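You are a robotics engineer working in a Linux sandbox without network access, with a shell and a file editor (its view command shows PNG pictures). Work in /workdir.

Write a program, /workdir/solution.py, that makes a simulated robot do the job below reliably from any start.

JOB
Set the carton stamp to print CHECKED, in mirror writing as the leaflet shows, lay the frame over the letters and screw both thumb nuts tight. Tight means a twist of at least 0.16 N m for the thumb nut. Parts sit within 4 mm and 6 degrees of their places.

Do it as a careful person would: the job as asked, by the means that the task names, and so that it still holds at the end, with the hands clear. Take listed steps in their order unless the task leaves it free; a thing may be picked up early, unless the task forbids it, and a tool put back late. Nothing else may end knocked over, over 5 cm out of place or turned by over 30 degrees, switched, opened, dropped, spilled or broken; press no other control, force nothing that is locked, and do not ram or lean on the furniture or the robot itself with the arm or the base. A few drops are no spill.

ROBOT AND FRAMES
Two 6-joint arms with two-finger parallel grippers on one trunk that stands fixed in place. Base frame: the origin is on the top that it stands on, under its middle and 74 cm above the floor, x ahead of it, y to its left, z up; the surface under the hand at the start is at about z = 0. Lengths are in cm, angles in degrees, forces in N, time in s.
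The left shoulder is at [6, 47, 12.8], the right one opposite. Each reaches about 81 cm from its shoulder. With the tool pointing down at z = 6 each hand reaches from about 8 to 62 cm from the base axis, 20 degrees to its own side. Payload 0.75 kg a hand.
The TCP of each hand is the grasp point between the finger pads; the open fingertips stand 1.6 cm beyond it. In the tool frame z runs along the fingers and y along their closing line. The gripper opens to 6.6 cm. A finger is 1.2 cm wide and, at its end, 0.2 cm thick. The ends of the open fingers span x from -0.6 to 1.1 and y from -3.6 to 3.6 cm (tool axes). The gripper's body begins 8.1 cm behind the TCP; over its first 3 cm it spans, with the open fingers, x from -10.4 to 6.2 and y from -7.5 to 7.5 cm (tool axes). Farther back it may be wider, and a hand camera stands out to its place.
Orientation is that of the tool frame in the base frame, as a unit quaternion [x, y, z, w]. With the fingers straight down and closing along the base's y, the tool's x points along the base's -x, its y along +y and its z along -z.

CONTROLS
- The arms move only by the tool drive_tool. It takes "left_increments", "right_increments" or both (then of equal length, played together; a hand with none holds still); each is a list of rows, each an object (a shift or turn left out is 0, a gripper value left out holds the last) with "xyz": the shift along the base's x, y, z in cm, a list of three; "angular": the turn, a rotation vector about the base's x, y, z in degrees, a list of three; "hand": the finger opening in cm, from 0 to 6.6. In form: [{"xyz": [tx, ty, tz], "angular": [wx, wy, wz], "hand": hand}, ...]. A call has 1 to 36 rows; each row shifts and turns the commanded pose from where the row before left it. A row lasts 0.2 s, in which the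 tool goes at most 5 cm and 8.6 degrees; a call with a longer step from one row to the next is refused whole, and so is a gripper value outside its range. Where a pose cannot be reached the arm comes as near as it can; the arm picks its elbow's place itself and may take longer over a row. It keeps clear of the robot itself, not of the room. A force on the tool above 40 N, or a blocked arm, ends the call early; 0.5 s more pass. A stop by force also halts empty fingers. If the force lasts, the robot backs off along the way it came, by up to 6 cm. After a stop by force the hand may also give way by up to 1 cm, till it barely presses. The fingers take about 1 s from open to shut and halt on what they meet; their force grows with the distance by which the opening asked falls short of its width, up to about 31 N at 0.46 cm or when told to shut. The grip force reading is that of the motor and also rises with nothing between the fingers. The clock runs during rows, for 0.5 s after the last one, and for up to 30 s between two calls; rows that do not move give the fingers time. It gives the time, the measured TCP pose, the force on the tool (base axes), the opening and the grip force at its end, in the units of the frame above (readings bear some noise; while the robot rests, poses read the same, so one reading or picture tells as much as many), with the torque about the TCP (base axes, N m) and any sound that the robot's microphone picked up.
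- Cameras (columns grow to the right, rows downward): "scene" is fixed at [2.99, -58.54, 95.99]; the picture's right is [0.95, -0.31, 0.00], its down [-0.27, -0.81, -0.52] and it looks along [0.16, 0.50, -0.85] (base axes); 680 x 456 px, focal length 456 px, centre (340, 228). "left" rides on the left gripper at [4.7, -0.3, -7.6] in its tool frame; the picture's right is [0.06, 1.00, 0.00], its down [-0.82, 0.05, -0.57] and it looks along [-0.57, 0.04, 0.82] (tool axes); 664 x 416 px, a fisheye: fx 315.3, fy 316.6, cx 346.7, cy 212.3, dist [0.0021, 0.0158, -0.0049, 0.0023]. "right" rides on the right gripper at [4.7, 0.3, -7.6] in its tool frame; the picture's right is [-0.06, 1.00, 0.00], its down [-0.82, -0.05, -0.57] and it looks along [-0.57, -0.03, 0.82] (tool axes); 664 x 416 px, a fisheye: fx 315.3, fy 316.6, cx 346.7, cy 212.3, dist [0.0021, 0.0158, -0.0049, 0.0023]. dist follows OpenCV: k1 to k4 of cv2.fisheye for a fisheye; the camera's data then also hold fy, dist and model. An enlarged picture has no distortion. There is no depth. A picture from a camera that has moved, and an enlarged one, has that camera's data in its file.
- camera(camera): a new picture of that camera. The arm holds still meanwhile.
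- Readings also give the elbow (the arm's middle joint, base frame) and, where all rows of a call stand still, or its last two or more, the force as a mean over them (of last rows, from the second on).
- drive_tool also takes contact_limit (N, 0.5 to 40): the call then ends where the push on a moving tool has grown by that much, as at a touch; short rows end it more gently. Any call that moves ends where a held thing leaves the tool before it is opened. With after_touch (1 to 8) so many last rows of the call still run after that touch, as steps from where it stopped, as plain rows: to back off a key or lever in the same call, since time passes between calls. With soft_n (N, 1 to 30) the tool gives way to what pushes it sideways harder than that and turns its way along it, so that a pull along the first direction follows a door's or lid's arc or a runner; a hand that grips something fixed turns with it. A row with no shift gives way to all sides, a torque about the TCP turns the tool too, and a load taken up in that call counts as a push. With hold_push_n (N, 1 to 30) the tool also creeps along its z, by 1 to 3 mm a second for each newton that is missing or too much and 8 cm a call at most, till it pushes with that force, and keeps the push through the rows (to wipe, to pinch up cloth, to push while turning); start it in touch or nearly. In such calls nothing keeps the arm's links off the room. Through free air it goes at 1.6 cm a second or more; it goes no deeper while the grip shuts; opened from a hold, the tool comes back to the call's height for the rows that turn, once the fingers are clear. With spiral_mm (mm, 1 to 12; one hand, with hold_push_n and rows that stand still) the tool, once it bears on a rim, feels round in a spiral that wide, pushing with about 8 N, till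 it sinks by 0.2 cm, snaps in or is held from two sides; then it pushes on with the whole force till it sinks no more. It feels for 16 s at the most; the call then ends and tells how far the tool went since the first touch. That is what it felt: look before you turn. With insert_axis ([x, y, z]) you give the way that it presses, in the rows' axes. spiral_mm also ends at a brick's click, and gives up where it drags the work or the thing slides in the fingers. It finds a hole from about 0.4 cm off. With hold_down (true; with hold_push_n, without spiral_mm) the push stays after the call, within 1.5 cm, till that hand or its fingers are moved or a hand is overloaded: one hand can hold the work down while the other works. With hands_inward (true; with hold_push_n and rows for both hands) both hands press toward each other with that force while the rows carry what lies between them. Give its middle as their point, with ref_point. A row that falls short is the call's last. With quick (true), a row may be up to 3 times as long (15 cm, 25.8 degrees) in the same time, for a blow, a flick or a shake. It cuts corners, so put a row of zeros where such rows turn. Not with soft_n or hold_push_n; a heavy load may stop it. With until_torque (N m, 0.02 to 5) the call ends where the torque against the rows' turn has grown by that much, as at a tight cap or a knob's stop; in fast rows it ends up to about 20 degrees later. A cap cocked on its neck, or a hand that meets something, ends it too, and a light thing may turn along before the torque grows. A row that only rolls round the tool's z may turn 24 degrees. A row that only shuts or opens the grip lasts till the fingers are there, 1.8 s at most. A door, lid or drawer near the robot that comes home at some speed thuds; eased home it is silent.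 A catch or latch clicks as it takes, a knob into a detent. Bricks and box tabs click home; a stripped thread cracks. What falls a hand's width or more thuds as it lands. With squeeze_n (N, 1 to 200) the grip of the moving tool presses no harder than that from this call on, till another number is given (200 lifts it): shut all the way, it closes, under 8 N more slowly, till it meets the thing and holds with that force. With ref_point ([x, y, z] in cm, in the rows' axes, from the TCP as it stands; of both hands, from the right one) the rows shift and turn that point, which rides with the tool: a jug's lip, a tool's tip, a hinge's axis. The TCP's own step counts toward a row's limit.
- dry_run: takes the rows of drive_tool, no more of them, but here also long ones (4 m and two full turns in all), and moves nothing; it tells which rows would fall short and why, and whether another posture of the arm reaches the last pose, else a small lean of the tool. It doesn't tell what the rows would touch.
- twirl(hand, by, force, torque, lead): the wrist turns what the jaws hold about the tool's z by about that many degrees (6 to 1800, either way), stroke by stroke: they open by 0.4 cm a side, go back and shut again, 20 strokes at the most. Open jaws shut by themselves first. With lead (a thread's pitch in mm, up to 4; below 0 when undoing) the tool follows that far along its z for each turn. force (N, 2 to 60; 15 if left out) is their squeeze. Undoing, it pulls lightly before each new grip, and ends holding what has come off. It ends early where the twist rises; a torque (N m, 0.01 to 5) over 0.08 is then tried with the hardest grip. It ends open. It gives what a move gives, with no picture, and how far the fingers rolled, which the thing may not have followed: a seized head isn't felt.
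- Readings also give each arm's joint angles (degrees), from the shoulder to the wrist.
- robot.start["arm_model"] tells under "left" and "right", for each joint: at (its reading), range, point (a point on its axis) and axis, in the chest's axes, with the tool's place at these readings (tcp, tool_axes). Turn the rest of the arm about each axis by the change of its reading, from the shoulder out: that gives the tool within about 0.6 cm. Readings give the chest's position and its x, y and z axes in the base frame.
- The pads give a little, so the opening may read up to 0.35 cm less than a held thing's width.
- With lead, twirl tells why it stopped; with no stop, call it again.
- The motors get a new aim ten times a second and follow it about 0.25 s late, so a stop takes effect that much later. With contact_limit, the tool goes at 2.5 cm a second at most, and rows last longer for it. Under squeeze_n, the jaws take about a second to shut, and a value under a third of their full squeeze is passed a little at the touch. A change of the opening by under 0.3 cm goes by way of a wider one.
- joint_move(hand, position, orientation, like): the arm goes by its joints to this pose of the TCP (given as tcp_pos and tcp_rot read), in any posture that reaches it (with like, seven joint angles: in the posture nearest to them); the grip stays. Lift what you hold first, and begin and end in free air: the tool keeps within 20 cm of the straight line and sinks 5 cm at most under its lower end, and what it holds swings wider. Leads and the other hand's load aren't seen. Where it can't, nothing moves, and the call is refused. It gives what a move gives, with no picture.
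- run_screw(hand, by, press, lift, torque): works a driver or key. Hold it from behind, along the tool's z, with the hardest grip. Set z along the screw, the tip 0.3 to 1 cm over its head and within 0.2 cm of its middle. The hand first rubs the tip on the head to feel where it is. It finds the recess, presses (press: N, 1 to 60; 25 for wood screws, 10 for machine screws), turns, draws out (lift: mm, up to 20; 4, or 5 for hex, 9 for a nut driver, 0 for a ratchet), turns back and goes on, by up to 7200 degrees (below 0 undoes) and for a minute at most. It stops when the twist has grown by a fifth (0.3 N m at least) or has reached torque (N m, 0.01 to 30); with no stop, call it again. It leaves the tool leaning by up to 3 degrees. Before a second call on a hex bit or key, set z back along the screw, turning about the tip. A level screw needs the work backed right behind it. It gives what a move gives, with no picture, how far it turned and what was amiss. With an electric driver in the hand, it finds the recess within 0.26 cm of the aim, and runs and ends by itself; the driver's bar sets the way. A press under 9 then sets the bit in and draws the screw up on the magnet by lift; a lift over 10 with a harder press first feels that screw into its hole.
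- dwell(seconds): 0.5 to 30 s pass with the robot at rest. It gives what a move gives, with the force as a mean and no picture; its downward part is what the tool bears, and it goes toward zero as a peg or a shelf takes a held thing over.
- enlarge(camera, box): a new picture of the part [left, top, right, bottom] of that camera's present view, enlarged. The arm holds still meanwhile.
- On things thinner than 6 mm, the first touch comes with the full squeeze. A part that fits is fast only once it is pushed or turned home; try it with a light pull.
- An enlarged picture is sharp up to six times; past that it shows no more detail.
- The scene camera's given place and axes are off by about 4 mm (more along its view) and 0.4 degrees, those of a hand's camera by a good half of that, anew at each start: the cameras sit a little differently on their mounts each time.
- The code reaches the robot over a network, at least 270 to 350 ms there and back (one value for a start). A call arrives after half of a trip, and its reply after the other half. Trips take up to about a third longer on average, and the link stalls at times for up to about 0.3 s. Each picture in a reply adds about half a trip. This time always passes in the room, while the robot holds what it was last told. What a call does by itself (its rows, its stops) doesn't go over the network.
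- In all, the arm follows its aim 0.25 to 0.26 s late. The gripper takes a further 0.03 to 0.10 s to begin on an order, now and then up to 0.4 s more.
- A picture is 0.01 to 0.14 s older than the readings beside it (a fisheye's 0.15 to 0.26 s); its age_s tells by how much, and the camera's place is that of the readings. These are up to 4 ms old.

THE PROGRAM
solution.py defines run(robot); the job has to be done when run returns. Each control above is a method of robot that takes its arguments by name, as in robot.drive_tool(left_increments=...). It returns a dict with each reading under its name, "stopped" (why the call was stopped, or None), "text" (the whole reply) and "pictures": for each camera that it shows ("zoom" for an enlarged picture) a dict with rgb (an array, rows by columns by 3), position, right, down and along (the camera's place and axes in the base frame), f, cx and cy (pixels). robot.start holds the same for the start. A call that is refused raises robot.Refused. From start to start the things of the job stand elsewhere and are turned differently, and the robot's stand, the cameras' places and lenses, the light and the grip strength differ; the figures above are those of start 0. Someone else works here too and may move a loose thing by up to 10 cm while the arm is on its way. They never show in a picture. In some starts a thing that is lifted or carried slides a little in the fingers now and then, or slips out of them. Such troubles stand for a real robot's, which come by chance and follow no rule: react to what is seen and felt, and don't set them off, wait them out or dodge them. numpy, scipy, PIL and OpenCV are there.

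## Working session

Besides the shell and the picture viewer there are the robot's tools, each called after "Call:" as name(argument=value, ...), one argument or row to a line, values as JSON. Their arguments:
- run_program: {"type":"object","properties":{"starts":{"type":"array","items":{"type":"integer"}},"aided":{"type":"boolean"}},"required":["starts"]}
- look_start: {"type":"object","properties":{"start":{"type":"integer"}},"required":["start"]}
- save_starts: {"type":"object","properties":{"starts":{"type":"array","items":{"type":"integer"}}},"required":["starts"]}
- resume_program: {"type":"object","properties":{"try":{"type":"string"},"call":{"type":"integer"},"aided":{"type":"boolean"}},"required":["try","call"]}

Start 0 reads:
time_s: 0.0
left_tcp_pos: [29.5, 19.5, 27.75]
left_tcp_rot: [0.002, 1.0, 0.005, -0.004]
left_contact_force: [1.4, -0.1, -0.1]
left_moment: [0.03, 0.01, 0.03]
left_grip_width: 6.61
left_finger_force: 0.0
left_joint angles: [49.5, 1.9, 0.0, 78.3, 0.0, 100.7, 49.2]
left_elbow: [10.6, 41.4, 42.5]
right_tcp_pos: [28.13, -6.41, 27.59]
right_tcp_rot: [-0.003, 1.0, -0.008, -0.004]
right_contact_force: [0.4, 0.1, 0.7]
right_moment: [0.01, -0.01, 0.01]
right_grip_width: 6.59
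right_finger_force: 0.0
right_joint angles: [61.4, 25.9, 0.0, 43.9, 0.1, 111.2, 61.1]
right_elbow: [14.76, -31.05, 37.32]
chest position: [0.01, 0.0, 12.81]
chest axes: [[1.0, 0.0, 0.0], [0.0, 1.0, 0.0], [0.0, 0.0, 1.0]]
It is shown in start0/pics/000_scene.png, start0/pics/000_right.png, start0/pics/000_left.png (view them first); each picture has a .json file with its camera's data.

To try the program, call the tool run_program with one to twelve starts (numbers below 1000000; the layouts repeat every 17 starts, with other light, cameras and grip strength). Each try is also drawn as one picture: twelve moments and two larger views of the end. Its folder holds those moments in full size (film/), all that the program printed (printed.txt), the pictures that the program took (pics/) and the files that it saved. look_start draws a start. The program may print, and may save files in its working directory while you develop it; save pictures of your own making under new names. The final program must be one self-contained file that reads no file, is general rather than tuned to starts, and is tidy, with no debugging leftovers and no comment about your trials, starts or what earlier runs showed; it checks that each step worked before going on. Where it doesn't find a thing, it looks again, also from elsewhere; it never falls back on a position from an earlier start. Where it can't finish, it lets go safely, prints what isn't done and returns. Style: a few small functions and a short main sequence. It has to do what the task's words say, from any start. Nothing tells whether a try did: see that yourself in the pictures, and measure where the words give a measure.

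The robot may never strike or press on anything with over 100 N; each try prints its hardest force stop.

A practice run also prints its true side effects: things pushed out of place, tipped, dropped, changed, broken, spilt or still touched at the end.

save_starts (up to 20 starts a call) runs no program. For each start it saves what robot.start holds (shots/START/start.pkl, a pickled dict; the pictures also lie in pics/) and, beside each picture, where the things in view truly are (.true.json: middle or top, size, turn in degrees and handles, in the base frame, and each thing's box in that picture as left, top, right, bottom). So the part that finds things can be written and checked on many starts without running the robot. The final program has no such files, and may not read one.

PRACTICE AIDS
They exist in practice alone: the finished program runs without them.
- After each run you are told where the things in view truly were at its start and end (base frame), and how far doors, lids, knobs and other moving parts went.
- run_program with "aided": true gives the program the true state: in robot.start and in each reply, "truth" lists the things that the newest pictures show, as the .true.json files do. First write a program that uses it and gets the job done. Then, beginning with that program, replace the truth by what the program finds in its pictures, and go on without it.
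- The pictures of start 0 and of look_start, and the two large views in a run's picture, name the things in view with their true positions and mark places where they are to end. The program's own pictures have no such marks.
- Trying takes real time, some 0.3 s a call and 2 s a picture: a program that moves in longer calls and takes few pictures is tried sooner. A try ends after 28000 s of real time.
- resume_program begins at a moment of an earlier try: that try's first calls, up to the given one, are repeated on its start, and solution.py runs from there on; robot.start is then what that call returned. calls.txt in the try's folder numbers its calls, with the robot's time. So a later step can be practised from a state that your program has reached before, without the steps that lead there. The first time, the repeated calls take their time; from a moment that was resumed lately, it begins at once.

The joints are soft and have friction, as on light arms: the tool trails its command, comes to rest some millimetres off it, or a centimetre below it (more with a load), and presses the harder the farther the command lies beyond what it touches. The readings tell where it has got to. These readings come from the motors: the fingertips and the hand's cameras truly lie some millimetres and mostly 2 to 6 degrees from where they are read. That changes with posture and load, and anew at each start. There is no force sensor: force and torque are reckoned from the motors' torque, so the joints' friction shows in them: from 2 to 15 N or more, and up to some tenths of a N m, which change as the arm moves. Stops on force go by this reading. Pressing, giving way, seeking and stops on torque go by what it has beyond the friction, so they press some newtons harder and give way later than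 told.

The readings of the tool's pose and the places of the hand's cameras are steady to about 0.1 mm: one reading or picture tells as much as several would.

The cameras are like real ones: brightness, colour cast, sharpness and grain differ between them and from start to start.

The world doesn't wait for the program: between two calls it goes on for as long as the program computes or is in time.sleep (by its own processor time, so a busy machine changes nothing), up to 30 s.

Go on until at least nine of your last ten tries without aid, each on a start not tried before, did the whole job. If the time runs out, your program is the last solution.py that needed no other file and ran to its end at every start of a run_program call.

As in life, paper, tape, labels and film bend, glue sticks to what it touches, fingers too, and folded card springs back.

```bash
cd /workdir; ls -laR . | head -50; cat start0/pics/*.json; nproc; free -g
```

```text
.:
total 16
drwxr-xr-x  4 agent agent 4096 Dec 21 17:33 .
drwxr-xr-x 22 root  root  4096 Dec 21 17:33 ..
drwxr-xr-x  2 agent agent 4096 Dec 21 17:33 pics
drwxr-xr-x  3 agent agent 4096 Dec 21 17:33 start0

./pics:
total 8
drwxr-xr-x 2 agent agent 4096 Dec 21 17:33 .
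drwxr-xr-x 4 agent agent 4096 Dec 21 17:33 ..

./start0:
total 12
drwxr-xr-x 3 agent agent 4096 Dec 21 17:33 .
drwxr-xr-x 4 agent agent 4096 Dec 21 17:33 ..
drwxr-xr-x 2 agent agent 4096 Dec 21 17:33 pics

./start0/pics:
total 1068
drwxr-xr-x 2 agent agent   4096 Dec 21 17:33 .
drwxr-xr-x 3 agent agent   4096 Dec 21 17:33 ..
-rw-r--r-- 1 agent agent    271 Jan  1  1970 000_left.json
-rw-r--r-- 1 agent agent 335073 Jan  1  1970 000_left.png
-rw-r--r-- 1 agent agent    272 Jan  1  1970 000_right.json
-rw-r--r-- 1 agent agent 336538 Jan  1  1970 000_right.png
-rw-r--r-- 1 agent agent    193 Jan  1  1970 000_scene.json
-rw-r--r-- 1 agent agent 394525 Jan  1  1970 000_scene.png
{"position": [24.92, 19.12, 35.28], "right": [-0.0562, 0.9983, 0.0105], "down": [0.8219, 0.0403, 0.5682], "along": [0.5669, 0.0406, -0.8228], "f": 315.3, "cx": 346.7, "cy": 212.3, "fy": 316.6, "dist": [0.0021, 0.0158, -0.0049, 0.0023], "model": "fisheye", "age_s": 0.192}{"position": [23.44, -6.01, 35.18], "right": [0.055, 0.9984, -0.0167], "down": [0.8221, -0.0357, 0.5682], "along": [0.5667, -0.0451, -0.8228], "f": 315.3, "cx": 346.7, "cy": 212.3, "fy": 316.6, "dist": [0.0021, 0.0158, -0.0049, 0.0023], "model": "fisheye", "age_s": 0.207}{"position": [2.99, -58.54, 95.99], "right": [0.9494, -0.314, 0.0], "down": [-0.2676, -0.8091, -0.5232], "along": [0.1643, 0.4968, -0.8522], "f": 455.7, "cx": 340.0, "cy": 228.0, "age_s": 0.04}2
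               total        used        free      shared  buff/cache   available
Mem:               3           0           3           0           0           3
Swap:              0           0           0
```

View /workdir/start0/pics/000_scene.png

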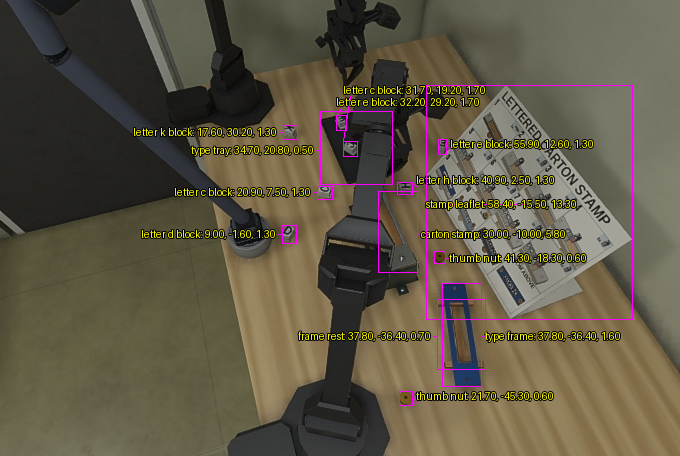

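View /workdir/start0/pics/000_right.png

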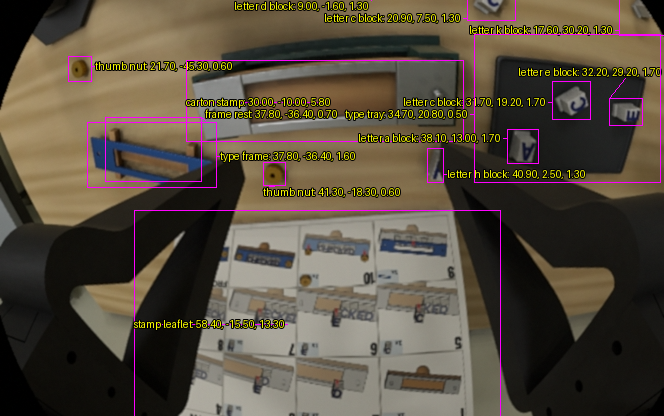

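View /workdir/start0/pics/000_left.png

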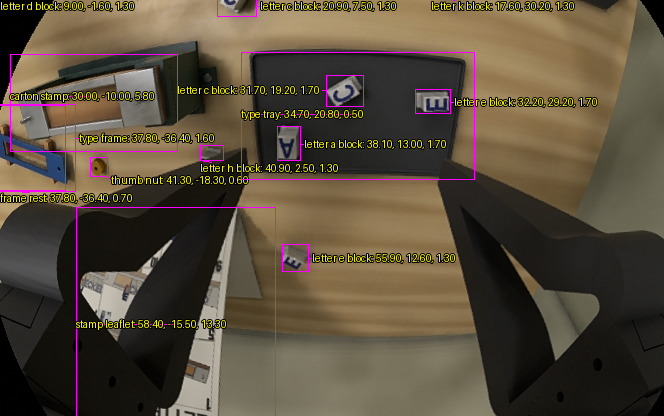

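Call:
save_starts(
  starts=[0,1,2,3,4,5,6,7,8,9,10,11,12,13,14,15,16],
)

```text
shots/0: start.pkl, pics/000_scene.true.json, pics/000_right.true.json, pics/000_left.true.json
shots/1: start.pkl, pics/000_scene.true.json, pics/000_right.true.json, pics/000_left.true.json
shots/2: start.pkl, pics/000_scene.true.json, pics/000_right.true.json, pics/000_left.true.json
shots/3: start.pkl, pics/000_scene.true.json, pics/000_right.true.json, pics/000_left.true.json
shots/4: start.pkl, pics/000_scene.true.json, pics/000_right.true.json, pics/000_left.true.json
shots/5: start.pkl, pics/000_scene.true.json, pics/000_right.true.json, pics/000_left.true.json
shots/6: start.pkl, pics/000_scene.true.json, pics/000_right.true.json, pics/000_left.true.json
shots/7: start.pkl, pics/000_scene.true.json, pics/000_right.true.json, pics/000_left.true.json
shots/8: start.pkl, pics/000_scene.true.json, pics/000_right.true.json, pics/000_left.true.json
shots/9: start.pkl, pics/000_scene.true.json, pics/000_right.true.json, pics/000_left.true.json
shots/10: start.pkl, pics/000_scene.true.json, pics/000_right.true.json, pics/000_left.true.json
shots/11: start.pkl, pics/000_scene.true.json, pics/000_right.true.json, pics/000_left.true.json
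shots/12: start.pkl, pics/000_scene.true.json, pics/000_right.true.json, pics/000_left.true.json
shots/13: start.pkl, pics/000_scene.true.json, pics/000_right.true.json, pics/000_left.true.json
shots/14: start.pkl, pics/000_scene.true.json, pics/000_right.true.json, pics/000_left.true.json
shots/15: start.pkl, pics/000_scene.true.json, pics/000_right.true.json, pics/000_left.true.json
shots/16: start.pkl, pics/000_scene.true.json, pics/000_right.true.json, pics/000_left.true.json
```

```bash
cd /workdir; ls -R shots/0; cat shots/0/pics/000_scene.true.json; echo; python3 -c "
import pickle
d=pickle.load(open('shots/0/start.pkl','rb'))
for k,v in d.items():
    if k=='pictures':
        for c,p in v.items(): print(c,{a:(b if a!='rgb' else b.shape) for a,b in p.items()})
    else: print(k,repr(v))
"; python3 -V; pip list 2>/dev/null
```

```text
shots/0:
pics
start.pkl

shots/0/pics:
000_left.json
000_left.png
000_left.true.json
000_right.json
000_right.png
000_right.true.json
000_scene.json
000_scene.png
000_scene.true.json
{"time_s": 0.0, "things": [{"name": "letter d block", "centre": [9.0, -1.6, 1.3], "size": [2.0, 3.6, 2.7], "yaw": 136.0, "tilt": 0, "foot_top_z": [0.0, 2.7], "box": [282, 225, 296, 243]}, {"name": "letter e block", "centre": [32.2, 29.2, 1.7], "size": [1.6, 3.6, 2.7], "yaw": 8.0, "tilt": 0, "foot_top_z": [0.4, 3.1], "box": [336, 115, 346, 130]}, {"name": "letter k block", "centre": [17.6, 30.2, 1.3], "size": [1.9, 3.6, 2.7], "yaw": 49.0, "tilt": 0, "foot_top_z": [0.0, 2.7], "box": [283, 125, 297, 139]}, {"name": "letter c block", "centre": [20.9, 7.5, 1.3], "size": [1.8, 3.6, 2.7], "yaw": -122.0, "tilt": 0, "foot_top_z": [0.0, 2.7], "box": [317, 186, 332, 199]}, {"name": "letter e block", "centre": [55.9, 12.6, 1.3], "size": [1.6, 3.6, 2.7], "yaw": -31.0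, "tilt": 0, "foot_top_z": [0.0, 2.7], "box": [438, 139, 446, 154]}, {"name": "letter h block", "centre": [40.9, 2.5, 1.3], "size": [2.0, 3.6, 2.7], "yaw": 78.0, "tilt": 0, "foot_top_z": [0.0, 2.7], "box": [397, 182, 412, 194]}, {"name": "letter c block", "centre": [31.7, 19.2, 1.7], "size": [1.8, 3.6, 2.7], "yaw": 32.0, "tilt": 0, "foot_top_z": [0.4, 3.1], "box": [343, 141, 357, 156]}, {"name": "type frame", "centre": [37.8, -36.4, 1.6], "size": [22.4, 5.2, 0.4], "yaw": -108.0, "tilt": 0, "foot_top_z": [1.4, 1.8], "box": [442, 283, 481, 386]}, {"name": "thumb nut", "centre": [41.3, -18.3, 0.6], "size": [2.5, 2.5, 1.2], "yaw": 40.0, "tilt": 0, "foot_top_z": [0.0, 1.2], "box": [434, 251, 445, 263]}, {"name": "thumb nut", "centre": [21.7, -45.3, 0.6], "size": [2.5, 2.5, 1.2], "yaw": 53.0, "tilt": 0, "foot_top_z": [0.0, 1.2], "box": [399, 391, 412, 405]}, {"name": "carton stamp", "centre": [30.0, -10.0, 5.8], "size": [23.0, 5.6, 9.7], "yaw": -90.0, "tilt": 0, "foot_top_z": [0.9, 10.6], "box": [378, 191, 417, 272]}, {"name": "type tray", "centre": [34.7, 20.8, 0.5], "size": [24.0, 15.0, 0.9], "yaw": -89.0, "tilt": 0, "foot_top_z": [0.0, 0.9], "box": [320, 111, 392, 184]}, {"name": "letter a block", "centre": [38.1, 13.0, 1.7], "size": [2.1, 3.6, 2.7], "yaw": -91.0, "tilt": 0, "foot_top_z": [0.4, 3.1]}, {"name": "stamp leaflet", "centre": [58.4, -15.5, 13.3], "size": [42.0, 19.3, 26.5], "yaw": -87.0, "tilt": 0, "foot_top_z": [0.0, 26.5], "box": [426, 85, 632, 319]}, {"name": "frame rest", "centre": [37.8, -36.4, 0.7], "size": [14.8, 8.0, 1.4], "yaw": -108.0, "tilt": 0, "foot_top_z": [0.0, 1.4], "box": [437, 299, 485, 369]}]}
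stopped None
text 'time_s: 0.0\nleft_tcp_pos: [29.5, 19.5, 27.75]\nleft_tcp_rot: [0.002, 1.0, 0.005, -0.004]\nleft_contact_force: [1.4, -0.1, -0.1]\nleft_moment: [0.03, 0.01, 0.03]\nleft_grip_width: 6.61\nleft_finger_force: 0.0\nleft_joint angles: [49.5, 1.9, 0.0, 78.3, 0.0, 100.7, 49.2]\nleft_elbow: [10.6, 41.4, 42.5]\nright_tcp_pos: [28.13, -6.41, 27.59]\nright_tcp_rot: [-0.003, 1.0, -0.008, -0.004]\nright_contact_force: [0.4, 0.1, 0.7]\nright_moment: [0.01, -0.01, 0.01]\nright_grip_width: 6.59\nright_finger_force: 0.0\nright_joint angles: [61.4, 25.9, 0.0, 43.9, 0.1, 111.2, 61.1]\nright_elbow: [14.76, -31.05, 37.32]\nchest position: [0.01, 0.0, 12.81]\nchest axes: [[1.0, 0.0, 0.0], [0.0, 1.0, 0.0], [0.0, 0.0, 1.0]]'
time_s 0.0
left_tcp_pos [29.5, 19.5, 27.75]
left_tcp_rot [0.002, 1.0, 0.005, -0.004]
left_contact_force [1.4, -0.1, -0.1]
left_moment [0.03, 0.01, 0.03]
left_grip_width 6.61
left_finger_force 0.0
left_joint angles [49.5, 1.9, 0.0, 78.3, 0.0, 100.7, 49.2]
left_elbow [10.6, 41.4, 42.5]
right_tcp_pos [28.13, -6.41, 27.59]
right_tcp_rot [-0.003, 1.0, -0.008, -0.004]
right_contact_force [0.4, 0.1, 0.7]
right_moment [0.01, -0.01, 0.01]
right_grip_width 6.59
right_finger_force 0.0
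right_joint angles [61.4, 25.9, 0.0, 43.9, 0.1, 111.2, 61.1]
right_elbow [14.76, -31.05, 37.32]
chest position [0.01, 0.0, 12.81]
chest axes [[1.0, 0.0, 0.0], [0.0, 1.0, 0.0], [0.0, 0.0, 1.0]]
scene {'position': array([  2.99, -58.54,  95.99]), 'right': array([ 0.9494, -0.314 ,  0.    ]), 'down': array([-0.2676, -0.8091, -0.5232]), 'along': array([ 0.1643,  0.4968, -0.8522]), 'f': 455.7, 'cx': 340.0, 'cy': 228.0, 'age_s': 0.04, 'rgb': (456, 680, 3)}
right {'position': array([23.44, -6.01, 35.18]), 'right': array([ 0.055 ,  0.9984, -0.0167]), 'down': array([ 0.8221, -0.0357,  0.5682]), 'along': array([ 0.5667, -0.0451, -0.8228]), 'f': 315.3, 'cx': 346.7, 'cy': 212.3, 'fy': 316.6, 'dist': array([ 0.0021,  0.0158, -0.0049,  0.0023]), 'model': 'fisheye', 'age_s': 0.207, 'rgb': (416, 664, 3)}
left {'position': array([24.92, 19.12, 35.28]), 'right': array([-0.0562,  0.9983,  0.0105]), 'down': array([0.8219, 0.0403, 0.5682]), 'along': array([ 0.5669,  0.0406, -0.8228]), 'f': 315.3, 'cx': 346.7, 'cy': 212.3, 'fy': 316.6, 'dist': array([ 0.0021,  0.0158, -0.0049,  0.0023]), 'model': 'fisheye', 'age_s': 0.192, 'rgb': (416, 664, 3)}
arm_model {'left': {'at': [49.49, 1.86, 0.0, 78.32, 0.01, 100.68, 49.25], 'range': [[-175.0, 175.0], [-104.0, 70.0], [0.0, 0.0], [2.0, 178.0], [-175.0, 175.0], [-105.0, 126.0], [-175.0, 175.0]], 'point': [[6.0, 47.0, -4.8], [6.0, 47.0, 0.0], [6.0, 47.0, 0.0], [10.5, 41.74, 29.79], [23.3, 26.75, 33.21], [29.7, 19.26, 34.91], [29.6, 19.38, 24.44]], 'axis': [[0.0, 0.0, -1.0], [0.7603, 0.6495, 0.0], [0.0, 0.0, 0.0], [0.7603, 0.6495, 0.0], [-0.64, 0.7492, -0.1706], [0.7603, 0.6495, -0.0001], [0.0098, -0.0113, 0.9999]], 'slides': [False, False, False, False, False, False, False], 'tcp': [29.51, 19.49, 14.94], 'tool_axes': [[-1.0, 0.0035, 0.009], [0.0036, 0.9999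, 0.0113], [-0.009, 0.0113, -0.9999]]}, 'right': {'at': [61.38, 25.88, 0.0, 43.93, 0.09, 111.22, 61.11], 'range': [[-175.0, 175.0], [-104.0, 70.0], [0.0, 0.0], [2.0, 178.0], [-175.0, 175.0], [-105.0, 126.0], [-175.0, 175.0]], 'point': [[6.0, -47.0, -4.8], [6.0, -47.0, 0.0], [6.0, -47.0, 0.0], [14.84, -30.8, 24.4], [23.83, -14.33, 31.3], [28.33, -6.09, 34.75], [28.22, -6.25, 24.28]], 'axis': [[0.0, 0.0, 1.0], [-0.8778, 0.479, 0.0], [0.0, 0.0, 0.0], [-0.8778, 0.479, 0.0], [0.4496, 0.8238, 0.3452], [-0.8781, 0.4785, 0.0015], [-0.0099, -0.0151, -0.9998]], 'slides': [False, False, False, False, False, False, False], 'tcp': [28.14, -6.39, 14.78], 'tool_axes': [[-0.9999, -0.0045, 0.0092], [-0.0046, 0.9999, -0.015], [-0.0091, -0.0151, -0.9998]]}}
Python 3.13.15
```

```bash
cd /workdir; python3 -c "
import json,pickle
for s in range(17):
    print('--- start',s)
    seen={}
    for c in ['scene','left','right']:
        for t in json.load(open(f'shots/{s}/pics/000_{c}.true.json'))['things']:
            seen[(t['name'],tuple(t['centre']))]=t
    for k in sorted(seen):
        t=seen[k]; print('  ',t['name'],t['centre'],t['size'],t['yaw'],t['tilt'],t['foot_top_z'],{a:b for a,b in t.items() if a not in ('name','centre','size','yaw','tilt','foot_top_z','box')})
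    d=pickle.load(open(f'shots/{s}/start.pkl','rb'))
    print('   ',d['left_tcp_pos'],d['right_tcp_pos'],d['pictures']['scene']['position'],d['pictures']['scene']['f'],d['arm_model']['left']['point'][0])
"; python3 -c "
import cv2,scipy,numpy,PIL;print(cv2.__version__,scipy.__version__,numpy.__version__,PIL.__version__)
try:
    import matplotlib; print('mpl')
except Exception as e: print(e)
"; fc-list | head; find / -name "*.ttf" 2>/dev/null | head
```

```text
--- start 0
   carton stamp [30.0, -10.0, 5.8] [23.0, 5.6, 9.7] -90.0 0 [0.9, 10.6] {}
   frame rest [37.8, -36.4, 0.7] [14.8, 8.0, 1.4] -108.0 0 [0.0, 1.4] {}
   letter a block [38.1, 13.0, 1.7] [2.1, 3.6, 2.7] -91.0 0 [0.4, 3.1] {}
   letter c block [20.9, 7.5, 1.3] [1.8, 3.6, 2.7] -122.0 0 [0.0, 2.7] {}
   letter c block [31.7, 19.2, 1.7] [1.8, 3.6, 2.7] 32.0 0 [0.4, 3.1] {}
   letter d block [9.0, -1.6, 1.3] [2.0, 3.6, 2.7] 136.0 0 [0.0, 2.7] {}
   letter e block [32.2, 29.2, 1.7] [1.6, 3.6, 2.7] 8.0 0 [0.4, 3.1] {}
   letter e block [55.9, 12.6, 1.3] [1.6, 3.6, 2.7] -31.0 0 [0.0, 2.7] {}
   letter h block [40.9, 2.5, 1.3] [2.0, 3.6, 2.7] 78.0 0 [0.0, 2.7] {}
   letter k block [17.6, 30.2, 1.3] [1.9, 3.6, 2.7] 49.0 0 [0.0, 2.7] {}
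   stamp leaflet [58.4, -15.5, 13.3] [42.0, 19.3, 26.5] -87.0 0 [0.0, 26.5] {}
   thumb nut [21.7, -45.3, 0.6] [2.5, 2.5, 1.2] 53.0 0 [0.0, 1.2] {}
   thumb nut [41.3, -18.3, 0.6] [2.5, 2.5, 1.2] 40.0 0 [0.0, 1.2] {}
   type frame [37.8, -36.4, 1.6] [22.4, 5.2, 0.4] -108.0 0 [1.4, 1.8] {}
   type tray [34.7, 20.8, 0.5] [24.0, 15.0, 0.9] -89.0 0 [0.0, 0.9] {}
    [29.5, 19.5, 27.75] [28.13, -6.41, 27.59] [  2.99 -58.54  95.99] 455.7 [6.0, 47.0, -4.8]
--- start 1
   carton stamp [25.0, -15.0, 5.8] [23.0, 5.6, 9.7] -90.0 0 [0.9, 10.6] {}
   frame rest [27.3, -49.3, 0.7] [14.8, 8.0, 1.4] -66.0 0 [0.0, 1.4] {}
   letter a block [31.3, 6.7, 1.7] [2.1, 3.6, 2.7] -92.0 0 [0.4, 3.1] {}
   letter c block [6.2, -7.3, 1.3] [1.8, 3.6, 2.7] -138.0 0 [0.0, 2.7] {}
   letter c block [25.8, 34.2, 1.3] [1.8, 3.6, 2.7] 74.0 0 [0.0, 2.7] {}
   letter d block [13.5, -7.6, 1.3] [2.0, 3.6, 2.7] -77.0 0 [0.0, 2.7] {}
   letter e block [36.3, -1.7, 1.3] [1.6, 3.6, 2.7] 17.0 0 [0.0, 2.7] {}
   letter e block [51.5, 11.7, 1.3] [1.6, 3.6, 2.7] -37.0 0 [0.0, 2.7] {}
   letter h block [35.7, -19.7, 1.3] [2.0, 3.6, 2.7] 55.0 0 [0.0, 2.7] {}
   letter k block [42.4, 6.6, 1.3] [1.9, 3.6, 2.7] -109.0 0 [0.0, 2.7] {}
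   stamp leaflet [57.9, -13.8, 13.3] [42.0, 19.3, 26.5] -91.0 0 [0.0, 26.5] {}
   thumb nut [13.3, -25.9, 0.6] [2.5, 2.5, 1.2] 8.0 0 [0.0, 1.2] {}
   thumb nut [38.6, -25.3, 0.6] [2.5, 2.5, 1.2] 28.0 0 [0.0, 1.2] {}
   type frame [27.3, -49.3, 1.6] [22.4, 5.2, 0.4] -66.0 0 [1.4, 1.8] {}
   type tray [28.0, 14.5, 0.5] [24.0, 15.0, 0.9] -90.0 0 [0.0, 0.9] {}
    [27.15, 9.71, 27.64] [31.38, -16.09, 27.69] [ -0.9  -16.36 115.87] 576.2 [6.0, 47.0, -4.8]
--- start 2
   carton stamp [30.0, -10.0, 5.8] [23.0, 5.6, 9.7] -90.0 0 [0.9, 10.6] {}
   frame rest [40.9, -39.4, 0.7] [14.8, 8.0, 1.4] -72.0 0 [0.0, 1.4] {}
   letter a block [36.8, 11.2, 1.7] [2.1, 3.6, 2.7] -93.0 0 [0.4, 3.1] {}
   letter c block [37.1, 16.1, 1.7] [1.8, 3.6, 2.7] 95.0 0 [0.4, 3.1] {}
   letter c block [45.5, 27.6, 1.3] [1.8, 3.6, 2.7] 174.0 0 [0.0, 2.7] {}
   letter d block [11.4, 27.9, 1.3] [2.0, 3.6, 2.7] -92.0 0 [0.0, 2.7] {}
   letter e block [15.7, -2.1, 1.3] [1.6, 3.6, 2.7] -72.0 0 [0.0, 2.7] {}
   letter e block [36.8, 24.8, 1.7] [1.6, 3.6, 2.7] 25.0 0 [0.4, 3.1] {}
   letter h block [22.5, 16.8, 1.3] [2.0, 3.6, 2.7] 12.0 0 [0.0, 2.7] {}
   letter k block [40.6, -0.3, 1.3] [1.9, 3.6, 2.7] 70.0 0 [0.0, 2.7] {}
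   stamp leaflet [62.5, -8.3, 13.3] [42.0, 19.3, 26.5] -99.0 0 [0.0, 26.5] {}
   thumb nut [10.9, -18.3, 0.6] [2.5, 2.5, 1.2] 169.0 0 [0.0, 1.2] {}
   thumb nut [38.6, -5.7, 0.6] [2.5, 2.5, 1.2] -78.0 0 [0.0, 1.2] {}
   type frame [40.9, -39.4, 1.6] [22.4, 5.2, 0.4] -72.0 0 [1.4, 1.8] {}
   type tray [33.6, 19.1, 0.5] [24.0, 15.0, 0.9] -91.0 0 [0.0, 0.9] {}
    [29.44, 19.5, 27.73] [27.19, -9.77, 29.72] [-45.48 -80.4   38.56] 558.6 [6.0, 47.0, -4.8]
--- start 3
   carton stamp [20.0, -10.0, 5.8] [23.0, 5.6, 9.7] -90.0 0 [0.9, 10.6] {}
   letter a block [26.3, 11.7, 1.7] [2.1, 3.6, 2.7] -92.0 0 [0.4, 3.1] {}
   letter c block [4.1, 7.9, 1.3] [1.8, 3.6, 2.7] -162.0 0 [0.0, 2.7] {}
   letter c block [18.1, 39.4, 1.3] [1.8, 3.6, 2.7] 39.0 0 [0.0, 2.7] {}
   letter d block [26.3, 26.1, 1.7] [2.0, 3.6, 2.7] -53.0 0 [0.4, 3.1] {}
   letter e block [29.2, -7.0, 1.3] [1.6, 3.6, 2.7] -131.0 0 [0.0, 2.7] {}
   letter e block [32.8, 11.0, 1.3] [1.6, 3.6, 2.7] 65.0 0 [0.0, 2.7] {}
   letter h block [32.3, 2.3, 1.3] [2.0, 3.6, 2.7] -162.0 0 [0.0, 2.7] {}
   letter k block [8.4, -1.4, 1.3] [1.9, 3.6, 2.7] 6.0 0 [0.0, 2.7] {}
   stamp leaflet [50.0, -1.9, 13.3] [42.0, 19.3, 26.5] -102.0 0 [0.0, 26.5] {}
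   thumb nut [-1.3, -31.6, 0.6] [2.5, 2.5, 1.2] 91.0 0 [0.0, 1.2] {}
   thumb nut [9.1, -32.5, 0.6] [2.5, 2.5, 1.2] -34.0 0 [0.0, 1.2] {}
   type frame [24.0, -42.9, 1.6] [22.4, 5.2, 0.4] -126.0 0 [1.4, 1.8] {}
   type tray [23.0, 19.5, 0.5] [24.0, 15.0, 0.9] -90.0 0 [0.0, 0.9] {}
    [32.5, 26.32, 27.82] [28.34, -5.33, 27.64] [-31.02 -25.49 144.91] 626.4 [6.0, 47.0, -4.8]
--- start 4
   carton stamp [20.0, 0.0, 5.8] [23.0, 5.6, 9.7] -90.0 0 [0.9, 10.6] {}
   frame rest [29.5, -26.1, 0.7] [14.8, 8.0, 1.4] -64.0 0 [0.0, 1.4] {}
   letter a block [24.0, 25.6, 1.7] [2.1, 3.6, 2.7] -99.0 0 [0.4, 3.1] {}
   letter c block [30.1, 16.2, 1.3] [1.8, 3.6, 2.7] -130.0 0 [0.0, 2.7] {}
   letter c block [36.0, 14.8, 1.3] [1.8, 3.6, 2.7] -54.0 0 [0.0, 2.7] {}
   letter d block [-0.4, 16.5, 1.3] [2.0, 3.6, 2.7] 162.0 0 [0.0, 2.7] {}
   letter e block [10.6, 8.6, 1.3] [1.6, 3.6, 2.7] 58.0 0 [0.0, 2.7] {}
   letter e block [35.7, 23.0, 1.3] [1.6, 3.6, 2.7] 41.0 0 [0.0, 2.7] {}
   letter h block [28.8, 5.3, 1.3] [2.0, 3.6, 2.7] 51.0 0 [0.0, 2.7] {}
   letter k block [19.2, 27.8, 1.7] [1.9, 3.6, 2.7] 31.0 0 [0.4, 3.1] {}
   stamp leaflet [52.6, 0.5, 13.3] [42.0, 19.3, 26.5] -90.0 0 [0.0, 26.5] {}
   thumb nut [3.0, -20.6, 0.6] [2.5, 2.5, 1.2] -154.0 0 [0.0, 1.2] {}
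   thumb nut [17.0, -37.0, 0.6] [2.5, 2.5, 1.2] 178.0 0 [0.0, 1.2] {}
   type frame [29.5, -26.1, 1.6] [22.4, 5.2, 0.4] -64.0 0 [1.4, 1.8] {}
   type tray [21.7, 33.7, 0.5] [24.0, 15.0, 0.9] -97.0 0 [0.0, 0.9] {}
    [39.9, 38.2, 27.75] [28.67, -3.62, 27.59] [-10.74  33.06 107.93] 595.0 [6.0, 47.0, -4.8]
--- start 5
   carton stamp [25.0, -10.0, 5.8] [23.0, 5.6, 9.7] -90.0 0 [0.9, 10.6] {}
   frame rest [32.8, -40.1, 0.7] [14.8, 8.0, 1.4] -116.0 0 [0.0, 1.4] {}
   letter a block [30.3, 10.1, 1.7] [2.1, 3.6, 2.7] -91.0 0 [0.4, 3.1] {}
   letter c block [18.9, -10.7, 1.6] [1.8, 3.6, 2.7] -100.0 9 [0.0, 3.2] {}
   letter c block [37.5, 35.2, 1.3] [1.8, 3.6, 2.7] 95.0 0 [0.0, 2.7] {}
   letter d block [8.8, -6.5, 1.3] [2.0, 3.6, 2.7] -143.0 0 [0.0, 2.7] {}
   letter e block [41.0, 5.0, 1.3] [1.6, 3.6, 2.7] -165.0 0 [0.0, 2.7] {}
   letter e block [51.8, 24.4, 1.3] [1.6, 3.6, 2.7] -136.0 0 [0.0, 2.7] {}
   letter h block [26.8, 17.5, 1.7] [2.0, 3.6, 2.7] 137.0 0 [0.4, 3.1] {}
   letter k block [7.7, 6.3, 1.3] [1.9, 3.6, 2.7] 17.0 0 [0.0, 2.7] {}
   stamp leaflet [51.9, -22.6, 13.3] [42.0, 19.3, 26.5] -91.0 0 [0.0, 26.5] {}
   thumb nut [12.7, -20.4, 0.6] [2.5, 2.5, 1.2] -35.0 0 [0.0, 1.2] {}
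   thumb nut [30.2, -25.6, 0.6] [2.5, 2.5, 1.2] -92.0 0 [0.0, 1.2] {}
   type frame [32.8, -40.1, 1.6] [22.4, 5.2, 0.4] -116.0 0 [1.4, 1.8] {}
   type tray [26.8, 17.8, 0.5] [24.0, 15.0, 0.9] -89.0 0 [0.0, 0.9] {}
    [26.74, 10.95, 29.86] [32.07, -14.74, 27.7] [-51.1  -86.58 158.04] 626.4 [6.0, 47.0, -4.8]
--- start 6
   carton stamp [30.0, -15.0, 5.8] [23.0, 5.6, 9.7] -90.0 0 [0.9, 10.6] {}
   frame rest [39.4, -46.7, 0.7] [14.8, 8.0, 1.4] -127.0 0 [0.0, 1.4] {}
   letter a block [35.3, 10.2, 1.7] [2.1, 3.6, 2.7] -91.0 0 [0.4, 3.1] {}
   letter c block [41.3, -16.5, 1.3] [1.8, 3.6, 2.7] -25.0 0 [0.0, 2.7] {}
   letter c block [49.0, 9.2, 1.3] [1.8, 3.6, 2.7] -53.0 0 [0.0, 2.7] {}
   letter d block [17.5, 2.6, 1.3] [2.0, 3.6, 2.7] -86.0 0 [0.0, 2.7] {}
   letter e block [39.1, -6.2, 1.3] [1.6, 3.6, 2.7] -49.0 0 [0.0, 2.7] {}
   letter e block [44.9, -6.1, 1.3] [1.6, 3.6, 2.7] -93.0 0 [0.0, 2.7] {}
   letter h block [22.2, 22.8, 1.3] [2.0, 3.6, 2.7] 118.0 0 [0.0, 2.7] {}
   letter k block [30.6, 28.2, 1.7] [1.9, 3.6, 2.7] -77.0 0 [0.4, 3.1] {}
   stamp leaflet [61.3, -16.8, 13.3] [42.0, 19.3, 26.5] -95.0 0 [0.0, 26.5] {}
   thumb nut [20.7, -18.5, 0.6] [2.5, 2.5, 1.2] 72.0 0 [0.0, 1.2] {}
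   thumb nut [39.4, -23.4, 0.6] [2.5, 2.5, 1.2] -89.0 0 [0.0, 1.2] {}
   type frame [39.4, -46.7, 1.6] [22.4, 5.2, 0.4] -127.0 0 [1.4, 1.8] {}
   type tray [31.8, 18.0, 0.5] [24.0, 15.0, 0.9] -89.0 0 [0.0, 0.9] {}
    [27.44, 8.91, 27.66] [29.2, -19.87, 27.76] [-28.99 -20.6  138.94] 626.4 [6.0, 47.0, -4.8]
--- start 7
   carton stamp [25.0, -15.0, 5.8] [23.0, 5.6, 9.7] -90.0 0 [0.9, 10.6] {}
   frame rest [27.6, -42.9, 0.7] [14.8, 8.0, 1.4] -88.0 0 [0.0, 1.4] {}
   letter a block [31.3, 6.7, 1.7] [2.1, 3.6, 2.7] -92.0 0 [0.4, 3.1] {}
   letter c block [7.8, 7.0, 1.3] [1.8, 3.6, 2.7] -32.0 0 [0.0, 2.7] {}
   letter c block [42.5, 5.8, 1.3] [1.8, 3.6, 2.7] 136.0 0 [0.0, 2.7] {}
   letter d block [8.6, -2.3, 1.3] [2.0, 3.6, 2.7] -134.0 0 [0.0, 2.7] {}
   letter e block [14.5, 6.6, 1.3] [1.6, 3.6, 2.7] -65.0 0 [0.0, 2.7] {}
   letter e block [34.4, -11.9, 1.3] [1.6, 3.6, 2.7] 66.0 0 [0.0, 2.7] {}
   letter h block [33.4, -2.6, 1.3] [2.0, 3.6, 2.7] 147.0 0 [0.0, 2.7] {}
   letter k block [29.1, 32.7, 1.3] [1.9, 3.6, 2.7] -107.0 0 [0.0, 2.7] {}
   stamp leaflet [56.3, -21.1, 13.3] [42.0, 19.3, 26.5] -92.0 0 [0.0, 26.5] {}
   thumb nut [15.0, -11.2, 0.6] [2.5, 2.5, 1.2] -118.0 0 [0.0, 1.2] {}
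   thumb nut [18.2, -41.1, 0.6] [2.5, 2.5, 1.2] -63.0 0 [0.0, 1.2] {}
   type frame [27.6, -42.9, 1.6] [22.4, 5.2, 0.4] -88.0 0 [1.4, 1.8] {}
   type tray [28.0, 14.5, 0.5] [24.0, 15.0, 0.9] -90.0 0 [0.0, 0.9] {}
    [30.9, 17.15, 27.72] [27.72, -7.94, 27.66] [  2.36 -69.46  95.04] 429.3 [6.0, 47.0, -4.8]
--- start 8
   carton stamp [25.0, -10.0, 5.8] [23.0, 5.6, 9.7] -90.0 0 [0.9, 10.6] {}
   frame rest [26.8, -37.6, 0.7] [14.8, 8.0, 1.4] -55.0 0 [0.0, 1.4] {}
   letter a block [31.3, 11.7, 1.7] [2.1, 3.6, 2.7] -92.0 0 [0.4, 3.1] {}
   letter c block [8.4, 26.2, 1.3] [1.8, 3.6, 2.7] 53.0 0 [0.0, 2.7] {}
   letter c block [45.8, 26.6, 1.3] [1.8, 3.6, 2.7] -123.0 0 [0.0, 2.7] {}
   letter d block [40.1, 6.8, 1.3] [2.0, 3.6, 2.7] -37.0 0 [0.0, 2.7] {}
   letter e block [15.0, 33.9, 1.3] [1.6, 3.6, 2.7] 166.0 0 [0.0, 2.7] {}
   letter e block [18.3, -3.7, 0.8] [1.6, 3.6, 2.7] 16.0 90 [0.0, 1.7] {}
   letter h block [38.0, -1.2, 1.3] [2.0, 3.6, 2.7] -111.0 0 [0.0, 2.7] {}
   letter k block [8.6, 11.8, 1.3] [1.9, 3.6, 2.7] 100.0 0 [0.0, 2.7] {}
   stamp leaflet [57.9, -11.0, 13.3] [42.0, 19.3, 26.5] -100.0 0 [0.0, 26.5] {}
   thumb nut [16.3, -11.8, 0.6] [2.5, 2.5, 1.2] -173.0 0 [0.0, 1.2] {}
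   thumb nut [32.8, -10.2, 0.6] [2.5, 2.5, 1.2] -14.0 0 [0.0, 1.2] {}
   type frame [26.8, -37.6, 1.6] [22.4, 5.2, 0.4] -55.0 0 [1.4, 1.8] {}
   type tray [28.0, 19.5, 0.5] [24.0, 15.0, 0.9] -90.0 0 [0.0, 0.9] {}
    [30.45, 17.97, 27.76] [27.81, -7.77, 27.6] [ -9.23  10.33 147.36] 623.9 [6.0, 47.0, -4.8]
--- start 9
   carton stamp [30.0, -10.0, 5.8] [23.0, 5.6, 9.7] -90.0 0 [0.9, 10.6] {}
   frame rest [42.2, -31.4, 0.7] [14.8, 8.0, 1.4] -103.0 0 [0.0, 1.4] {}
   letter a block [36.0, 10.9, 1.7] [2.1, 3.6, 2.7] -92.0 0 [0.4, 3.1] {}
   letter c block [9.9, 30.6, 1.3] [1.8, 3.6, 2.7] -148.0 0 [0.0, 2.7] {}
   letter c block [44.5, -2.1, 1.3] [1.8, 3.6, 2.7] 162.0 0 [0.0, 2.7] {}
   letter d block [47.5, 14.4, 1.3] [2.0, 3.6, 2.7] -114.0 0 [0.0, 2.7] {}
   letter e block [17.3, -16.4, 1.3] [1.6, 3.6, 2.7] -91.0 0 [0.0, 2.7] {}
   letter e block [20.0, 6.2, 1.3] [1.6, 3.6, 2.7] 17.0 0 [0.0, 2.7] {}
   letter h block [32.9, 35.4, 1.3] [2.0, 3.6, 2.7] -149.0 0 [0.0, 2.7] {}
   letter k block [31.7, 15.4, 1.7] [1.9, 3.6, 2.7] 84.0 0 [0.4, 3.1] {}
   stamp leaflet [62.4, -16.5, 13.3] [42.0, 19.3, 26.5] -83.0 0 [0.0, 26.5] {}
   thumb nut [21.4, -27.9, 0.6] [2.5, 2.5, 1.2] -44.0 0 [0.0, 1.2] {}
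   thumb nut [22.8, -37.8, 0.6] [2.5, 2.5, 1.2] 6.0 0 [0.0, 1.2] {}
   type frame [42.2, -31.4, 1.6] [22.4, 5.2, 0.4] -103.0 0 [1.4, 1.8] {}
   type tray [32.6, 18.7, 0.5] [24.0, 15.0, 0.9] -90.0 0 [0.0, 0.9] {}
    [28.94, 20.37, 27.77] [27.15, -9.79, 29.74] [-34.43  52.66  74.  ] 626.4 [6.0, 47.0, -4.8]
--- start 10
   carton stamp [30.0, -10.0, 5.8] [23.0, 5.6, 9.7] -90.0 0 [0.9, 10.6] {}
   frame rest [26.6, -39.8, 0.7] [14.8, 8.0, 1.4] -94.0 0 [0.0, 1.4] {}
   letter a block [36.3, 11.7, 1.7] [2.1, 3.6, 2.7] -92.0 0 [0.4, 3.1] {}
   letter c block [17.9, -5.3, 1.3] [1.8, 3.6, 2.7] 48.0 0 [0.0, 2.7] {}
   letter c block [47.4, 21.3, 1.3] [1.8, 3.6, 2.7] 5.0 0 [0.0, 2.7] {}
   letter d block [15.1, 21.1, 1.3] [2.0, 3.6, 2.7] 79.0 0 [0.0, 2.7] {}
   letter e block [20.8, 16.5, 1.3] [1.6, 3.6, 2.7] -19.0 0 [0.0, 2.7] {}
   letter e block [38.5, -10.6, 1.3] [1.6, 3.6, 2.7] -116.0 0 [0.0, 2.7] {}
   letter h block [40.0, 3.5, 1.3] [2.0, 3.6, 2.7] 29.0 0 [0.0, 2.7] {}
   letter k block [30.9, 36.6, 1.3] [1.9, 3.6, 2.7] 144.0 0 [0.0, 2.7] {}
   thumb nut [15.0, -11.7, 0.6] [2.5, 2.5, 1.2] 25.0 0 [0.0, 1.2] {}
   thumb nut [22.2, -20.6, 0.6] [2.5, 2.5, 1.2] 88.0 0 [0.0, 1.2] {}
   type frame [26.6, -39.8, 1.6] [22.4, 5.2, 0.4] -94.0 0 [1.4, 1.8] {}
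   type tray [33.0, 19.5, 0.5] [24.0, 15.0, 0.9] -90.0 0 [0.0, 0.9] {}
    [37.36, 42.05, 27.75] [30.1, -47.02, 32.5] [-23.99  41.1   90.38] 557.1 [6.0, 47.0, -4.8]
--- start 11
   frame rest [37.4, -31.8, 0.7] [14.8, 8.0, 1.4] -60.0 0 [0.0, 1.4] {}
   letter a block [36.3, 21.7, 1.7] [2.1, 3.6, 2.7] -92.0 0 [0.4, 3.1] {}
   letter c block [14.9, 9.0, 1.3] [1.8, 3.6, 2.7] 70.0 0 [0.0, 2.7] {}
   letter c block [45.1, 19.4, 1.3] [1.8, 3.6, 2.7] -41.0 0 [0.0, 2.7] {}
   letter d block [45.4, 27.6, 1.3] [2.0, 3.6, 2.7] -98.0 0 [0.0, 2.7] {}
   letter e block [31.8, 45.4, 1.3] [1.6, 3.6, 2.7] 108.0 0 [0.0, 2.7] {}
   letter e block [37.6, 2.5, 1.3] [1.6, 3.6, 2.7] -79.0 0 [0.0, 2.7] {}
   letter h block [41.6, 13.0, 1.3] [2.0, 3.6, 2.7] 18.0 0 [0.0, 2.7] {}
   letter k block [41.8, 46.8, 1.3] [1.9, 3.6, 2.7] 117.0 0 [0.0, 2.7] {}
   thumb nut [17.4, -38.1, 0.6] [2.5, 2.5, 1.2] 98.0 0 [0.0, 1.2] {}
   thumb nut [45.2, -16.2, 0.6] [2.5, 2.5, 1.2] 176.0 0 [0.0, 1.2] {}
   type frame [37.4, -31.8, 1.6] [22.4, 5.2, 0.4] -60.0 0 [1.4, 1.8] {}
   type tray [33.0, 29.5, 0.5] [24.0, 15.0, 0.9] -90.0 0 [0.0, 0.9] {}
    [28.11, 35.91, 35.24] [30.07, -47.03, 32.49] [  5.47 -61.41 100.42] 452.0 [6.0, 47.0, -4.8]
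--- start 12
   carton stamp [30.0, -10.0, 5.8] [23.0, 5.6, 9.7] -90.0 0 [0.9, 10.6] {}
   frame rest [39.3, -35.3, 0.7] [14.8, 8.0, 1.4] -96.0 0 [0.0, 1.4] {}
   letter a block [36.3, 11.7, 1.7] [2.1, 3.6, 2.7] -92.0 0 [0.4, 3.1] {}
   letter c block [48.9, -2.4, 1.3] [1.8, 3.6, 2.7] 128.0 0 [0.0, 2.7] {}
   letter c block [49.6, 29.9, 1.3] [1.8, 3.6, 2.7] -27.0 0 [0.0, 2.7] {}
   letter d block [44.4, -8.2, 1.3] [2.0, 3.6, 2.7] -176.0 0 [0.0, 2.7] {}
   letter e block [13.7, 25.4, 1.3] [1.6, 3.6, 2.7] -34.0 0 [0.0, 2.7] {}
   letter e block [21.0, 36.4, 1.3] [1.6, 3.6, 2.7] 69.0 0 [0.0, 2.7] {}
   letter h block [9.0, 12.3, 1.3] [2.0, 3.6, 2.7] -125.0 0 [0.0, 2.7] {}
   letter k block [53.1, 16.2, 1.3] [1.9, 3.6, 2.7] -107.0 0 [0.0, 2.7] {}
   stamp leaflet [63.8, -8.7, 13.3] [42.0, 19.3, 26.5] -93.0 0 [0.0, 26.5] {}
   thumb nut [30.8, -30.0, 0.6] [2.5, 2.5, 1.2] 36.0 0 [0.0, 1.2] {}
   thumb nut [50.3, -38.2, 0.6] [2.5, 2.5, 1.2] -5.0 0 [0.0, 1.2] {}
   type frame [39.3, -35.3, 1.6] [22.4, 5.2, 0.4] -96.0 0 [1.4, 1.8] {}
   type tray [33.0, 19.5, 0.5] [24.0, 15.0, 0.9] -90.0 0 [0.0, 0.9] {}
    [27.74, 7.79, 27.65] [32.67, -13.35, 27.64] [  0.56 -75.1   81.65] 525.2 [6.0, 47.0, -4.8]
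--- start 13
   carton stamp [20.0, -10.0, 5.8] [23.0, 5.6, 9.7] -90.0 0 [0.9, 10.6] {}
   frame rest [30.8, -30.5, 0.7] [14.8, 8.0, 1.4] -83.0 0 [0.0, 1.4] {}
   letter a block [26.3, 11.7, 1.7] [2.1, 3.6, 2.7] -92.0 0 [0.4, 3.1] {}
   letter c block [0.8, 13.1, 1.3] [1.8, 3.6, 2.7] -106.0 0 [0.0, 2.7] {}
   letter c block [0.8, 28.5, 1.3] [1.8, 3.6, 2.7] -48.0 0 [0.0, 2.7] {}
   letter d block [35.5, 18.2, 1.3] [2.0, 3.6, 2.7] -54.0 0 [0.0, 2.7] {}
   letter e block [26.7, 35.4, 1.3] [1.6, 3.6, 2.7] 68.0 0 [0.0, 2.7] {}
   letter e block [30.2, 3.0, 1.3] [1.6, 3.6, 2.7] -13.0 0 [0.0, 2.7] {}
   letter h block [7.2, 5.9, 1.3] [2.0, 3.6, 2.7] -69.0 0 [0.0, 2.7] {}
   letter k block [5.0, 20.1, 1.3] [1.9, 3.6, 2.7] 131.0 0 [0.0, 2.7] {}
   stamp leaflet [53.6, -8.1, 13.3] [42.0, 19.3, 26.5] -82.0 0 [0.0, 26.5] {}
   thumb nut [20.3, -37.9, 0.6] [2.5, 2.5, 1.2] 49.0 0 [0.0, 1.2] {}
   thumb nut [28.9, -6.5, 0.6] [2.5, 2.5, 1.2] -75.0 0 [0.0, 1.2] {}
   type frame [30.8, -30.5, 1.6] [22.4, 5.2, 0.4] -83.0 0 [1.4, 1.8] {}
   type tray [23.0, 19.5, 0.5] [24.0, 15.0, 0.9] -90.0 0 [0.0, 0.9] {}
    [32.95, 12.56, 27.64] [27.38, -9.2, 27.64] [-35.97  57.69  72.85] 518.4 [6.0, 47.0, -4.8]
--- start 14
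   carton stamp [30.0, -10.0, 5.8] [23.0, 5.6, 9.7] -90.0 0 [0.9, 10.6] {}
   frame rest [35.2, -37.6, 0.7] [14.8, 8.0, 1.4] -63.0 0 [0.0, 1.4] {}
   letter a block [35.6, 16.4, 1.7] [2.1, 3.6, 2.7] -94.0 0 [0.4, 3.1] {}
   letter c block [36.6, 6.8, 1.3] [1.8, 3.6, 2.7] -118.0 0 [0.0, 2.7] {}
   letter c block [51.7, 10.2, 1.3] [1.8, 3.6, 2.7] -49.0 0 [0.0, 2.7] {}
   letter d block [55.4, 23.0, 1.3] [2.0, 3.6, 2.7] -150.0 0 [0.0, 2.7] {}
   letter e block [15.4, 35.1, 1.3] [1.6, 3.6, 2.7] 147.0 0 [0.0, 2.7] {}
   letter e block [19.1, -0.4, 1.3] [1.6, 3.6, 2.7] -82.0 0 [0.0, 2.7] {}
   letter h block [33.2, 24.4, 1.7] [2.0, 3.6, 2.7] -79.0 0 [0.4, 3.1] {}
   letter k block [39.4, -7.0, 1.3] [1.9, 3.6, 2.7] 33.0 0 [0.0, 2.7] {}
   stamp leaflet [58.0, -22.9, 13.3] [42.0, 19.3, 26.5] -85.0 0 [0.0, 26.5] {}
   thumb nut [11.9, -19.2, 0.6] [2.5, 2.5, 1.2] 113.0 0 [0.0, 1.2] {}
   thumb nut [19.6, -40.0, 0.6] [2.5, 2.5, 1.2] -147.0 0 [0.0, 1.2] {}
   type frame [35.2, -37.6, 1.6] [22.4, 5.2, 0.4] -63.0 0 [1.4, 1.8] {}
   type tray [32.6, 24.3, 0.5] [24.0, 15.0, 0.9] -92.0 0 [0.0, 0.9] {}
    [30.1, 18.51, 27.74] [27.79, -7.85, 27.62] [-18.18 -87.42 114.93] 626.4 [6.0, 47.0, -4.8]
--- start 15
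   carton stamp [25.0, -15.0, 5.8] [23.0, 5.6, 9.7] -90.0 0 [0.9, 10.6] {}
   letter a block [31.3, 6.7, 1.7] [2.1, 3.6, 2.7] -92.0 0 [0.4, 3.1] {}
   letter c block [16.2, 4.5, 1.3] [1.8, 3.6, 2.7] -42.0 0 [0.0, 2.7] {}
   letter c block [24.4, 13.2, 1.7] [1.8, 3.6, 2.7] 53.0 0 [0.4, 3.1] {}
   letter d block [43.4, 17.0, 1.3] [2.0, 3.6, 2.7] -136.0 0 [0.0, 2.7] {}
   letter e block [19.5, 33.3, 1.3] [1.6, 3.6, 2.7] 85.0 0 [0.0, 2.7] {}
   letter e block [23.3, 20.4, 1.7] [1.6, 3.6, 2.7] 4.0 0 [0.4, 3.1] {}
   letter h block [9.7, -12.9, 1.3] [2.0, 3.6, 2.7] -117.0 0 [0.0, 2.7] {}
   letter k block [34.0, -0.6, 1.3] [1.9, 3.6, 2.7] 7.0 0 [0.0, 2.7] {}
   stamp leaflet [57.1, -11.2, 13.3] [42.0, 19.3, 26.5] -83.0 0 [0.0, 26.5] {}
   thumb nut [11.7, -21.0, 0.6] [2.5, 2.5, 1.2] -39.0 0 [0.0, 1.2] {}
   thumb nut [35.8, -17.2, 0.6] [2.5, 2.5, 1.2] -150.0 0 [0.0, 1.2] {}
   type frame [31.7, -46.2, 1.6] [22.4, 5.2, 0.4] -72.0 0 [1.4, 1.8] {}
   type tray [28.0, 14.5, 0.5] [24.0, 15.0, 0.9] -90.0 0 [0.0, 0.9] {}
    [29.9, 18.96, 30.27] [28.08, -6.53, 27.58] [-26.87  43.42  83.26] 626.4 [6.0, 47.0, -4.8]
--- start 16
   carton stamp [20.0, -10.0, 5.8] [23.0, 5.6, 9.7] -90.0 0 [0.9, 10.6] {}
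   frame rest [25.7, -40.3, 0.7] [14.8, 8.0, 1.4] -121.0 0 [0.0, 1.4] {}
   letter a block [26.3, 11.7, 1.7] [2.1, 3.6, 2.7] -92.0 0 [0.4, 3.1] {}
   letter c block [6.8, 14.2, 1.3] [1.8, 3.6, 2.7] 139.0 0 [0.0, 2.7] {}
   letter c block [27.0, 29.2, 1.7] [1.8, 3.6, 2.7] 0.0 0 [0.4, 3.1] {}
   letter d block [31.8, -3.5, 1.3] [2.0, 3.6, 2.7] 91.0 0 [0.0, 2.7] {}
   letter e block [22.2, 23.5, 1.7] [1.6, 3.6, 2.7] -24.0 0 [0.4, 3.1] {}
   letter e block [31.4, 1.5, 1.3] [1.6, 3.6, 2.7] -59.0 0 [0.0, 2.7] {}
   letter h block [33.7, 7.7, 1.3] [2.0, 3.6, 2.7] 158.0 0 [0.0, 2.7] {}
   letter k block [35.7, 27.6, 1.3] [1.9, 3.6, 2.7] 70.0 0 [0.0, 2.7] {}
   stamp leaflet [51.6, -9.7, 13.3] [42.0, 19.3, 26.5] -76.0 0 [0.0, 26.5] {}
   thumb nut [14.0, -26.5, 0.6] [2.5, 2.5, 1.2] 81.0 0 [0.0, 1.2] {}
   thumb nut [32.9, -23.8, 0.6] [2.5, 2.5, 1.2] 64.0 0 [0.0, 1.2] {}
   type frame [25.7, -40.3, 1.6] [22.4, 5.2, 0.4] -121.0 0 [1.4, 1.8] {}
   type tray [23.0, 19.5, 0.5] [24.0, 15.0, 0.9] -90.0 0 [0.0, 0.9] {}
    [30.49, 17.94, 27.77] [27.3, -9.4, 27.68] [-21.2   39.32  93.66] 626.4 [6.0, 47.0, -4.8]
4.12.0 1.16.1 2.3.5 12.3.0
No module named 'matplotlib'
```

```bash
cd /workdir; mkdir -p v; python3 -c "
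from PIL import Image
for g,ss in enumerate([range(0,6),range(6,12),range(12,17)]):
    W=Image.new('RGB',(680*3,456*2))
    for i,s in enumerate(ss):
        W.paste(Image.open(f'shots/{s}/pics/000_scene.png'),(680*(i%3),456*(i//3)))
    W.save(f'v/scenes{g}.png')
"
```

```text
(no output)
```

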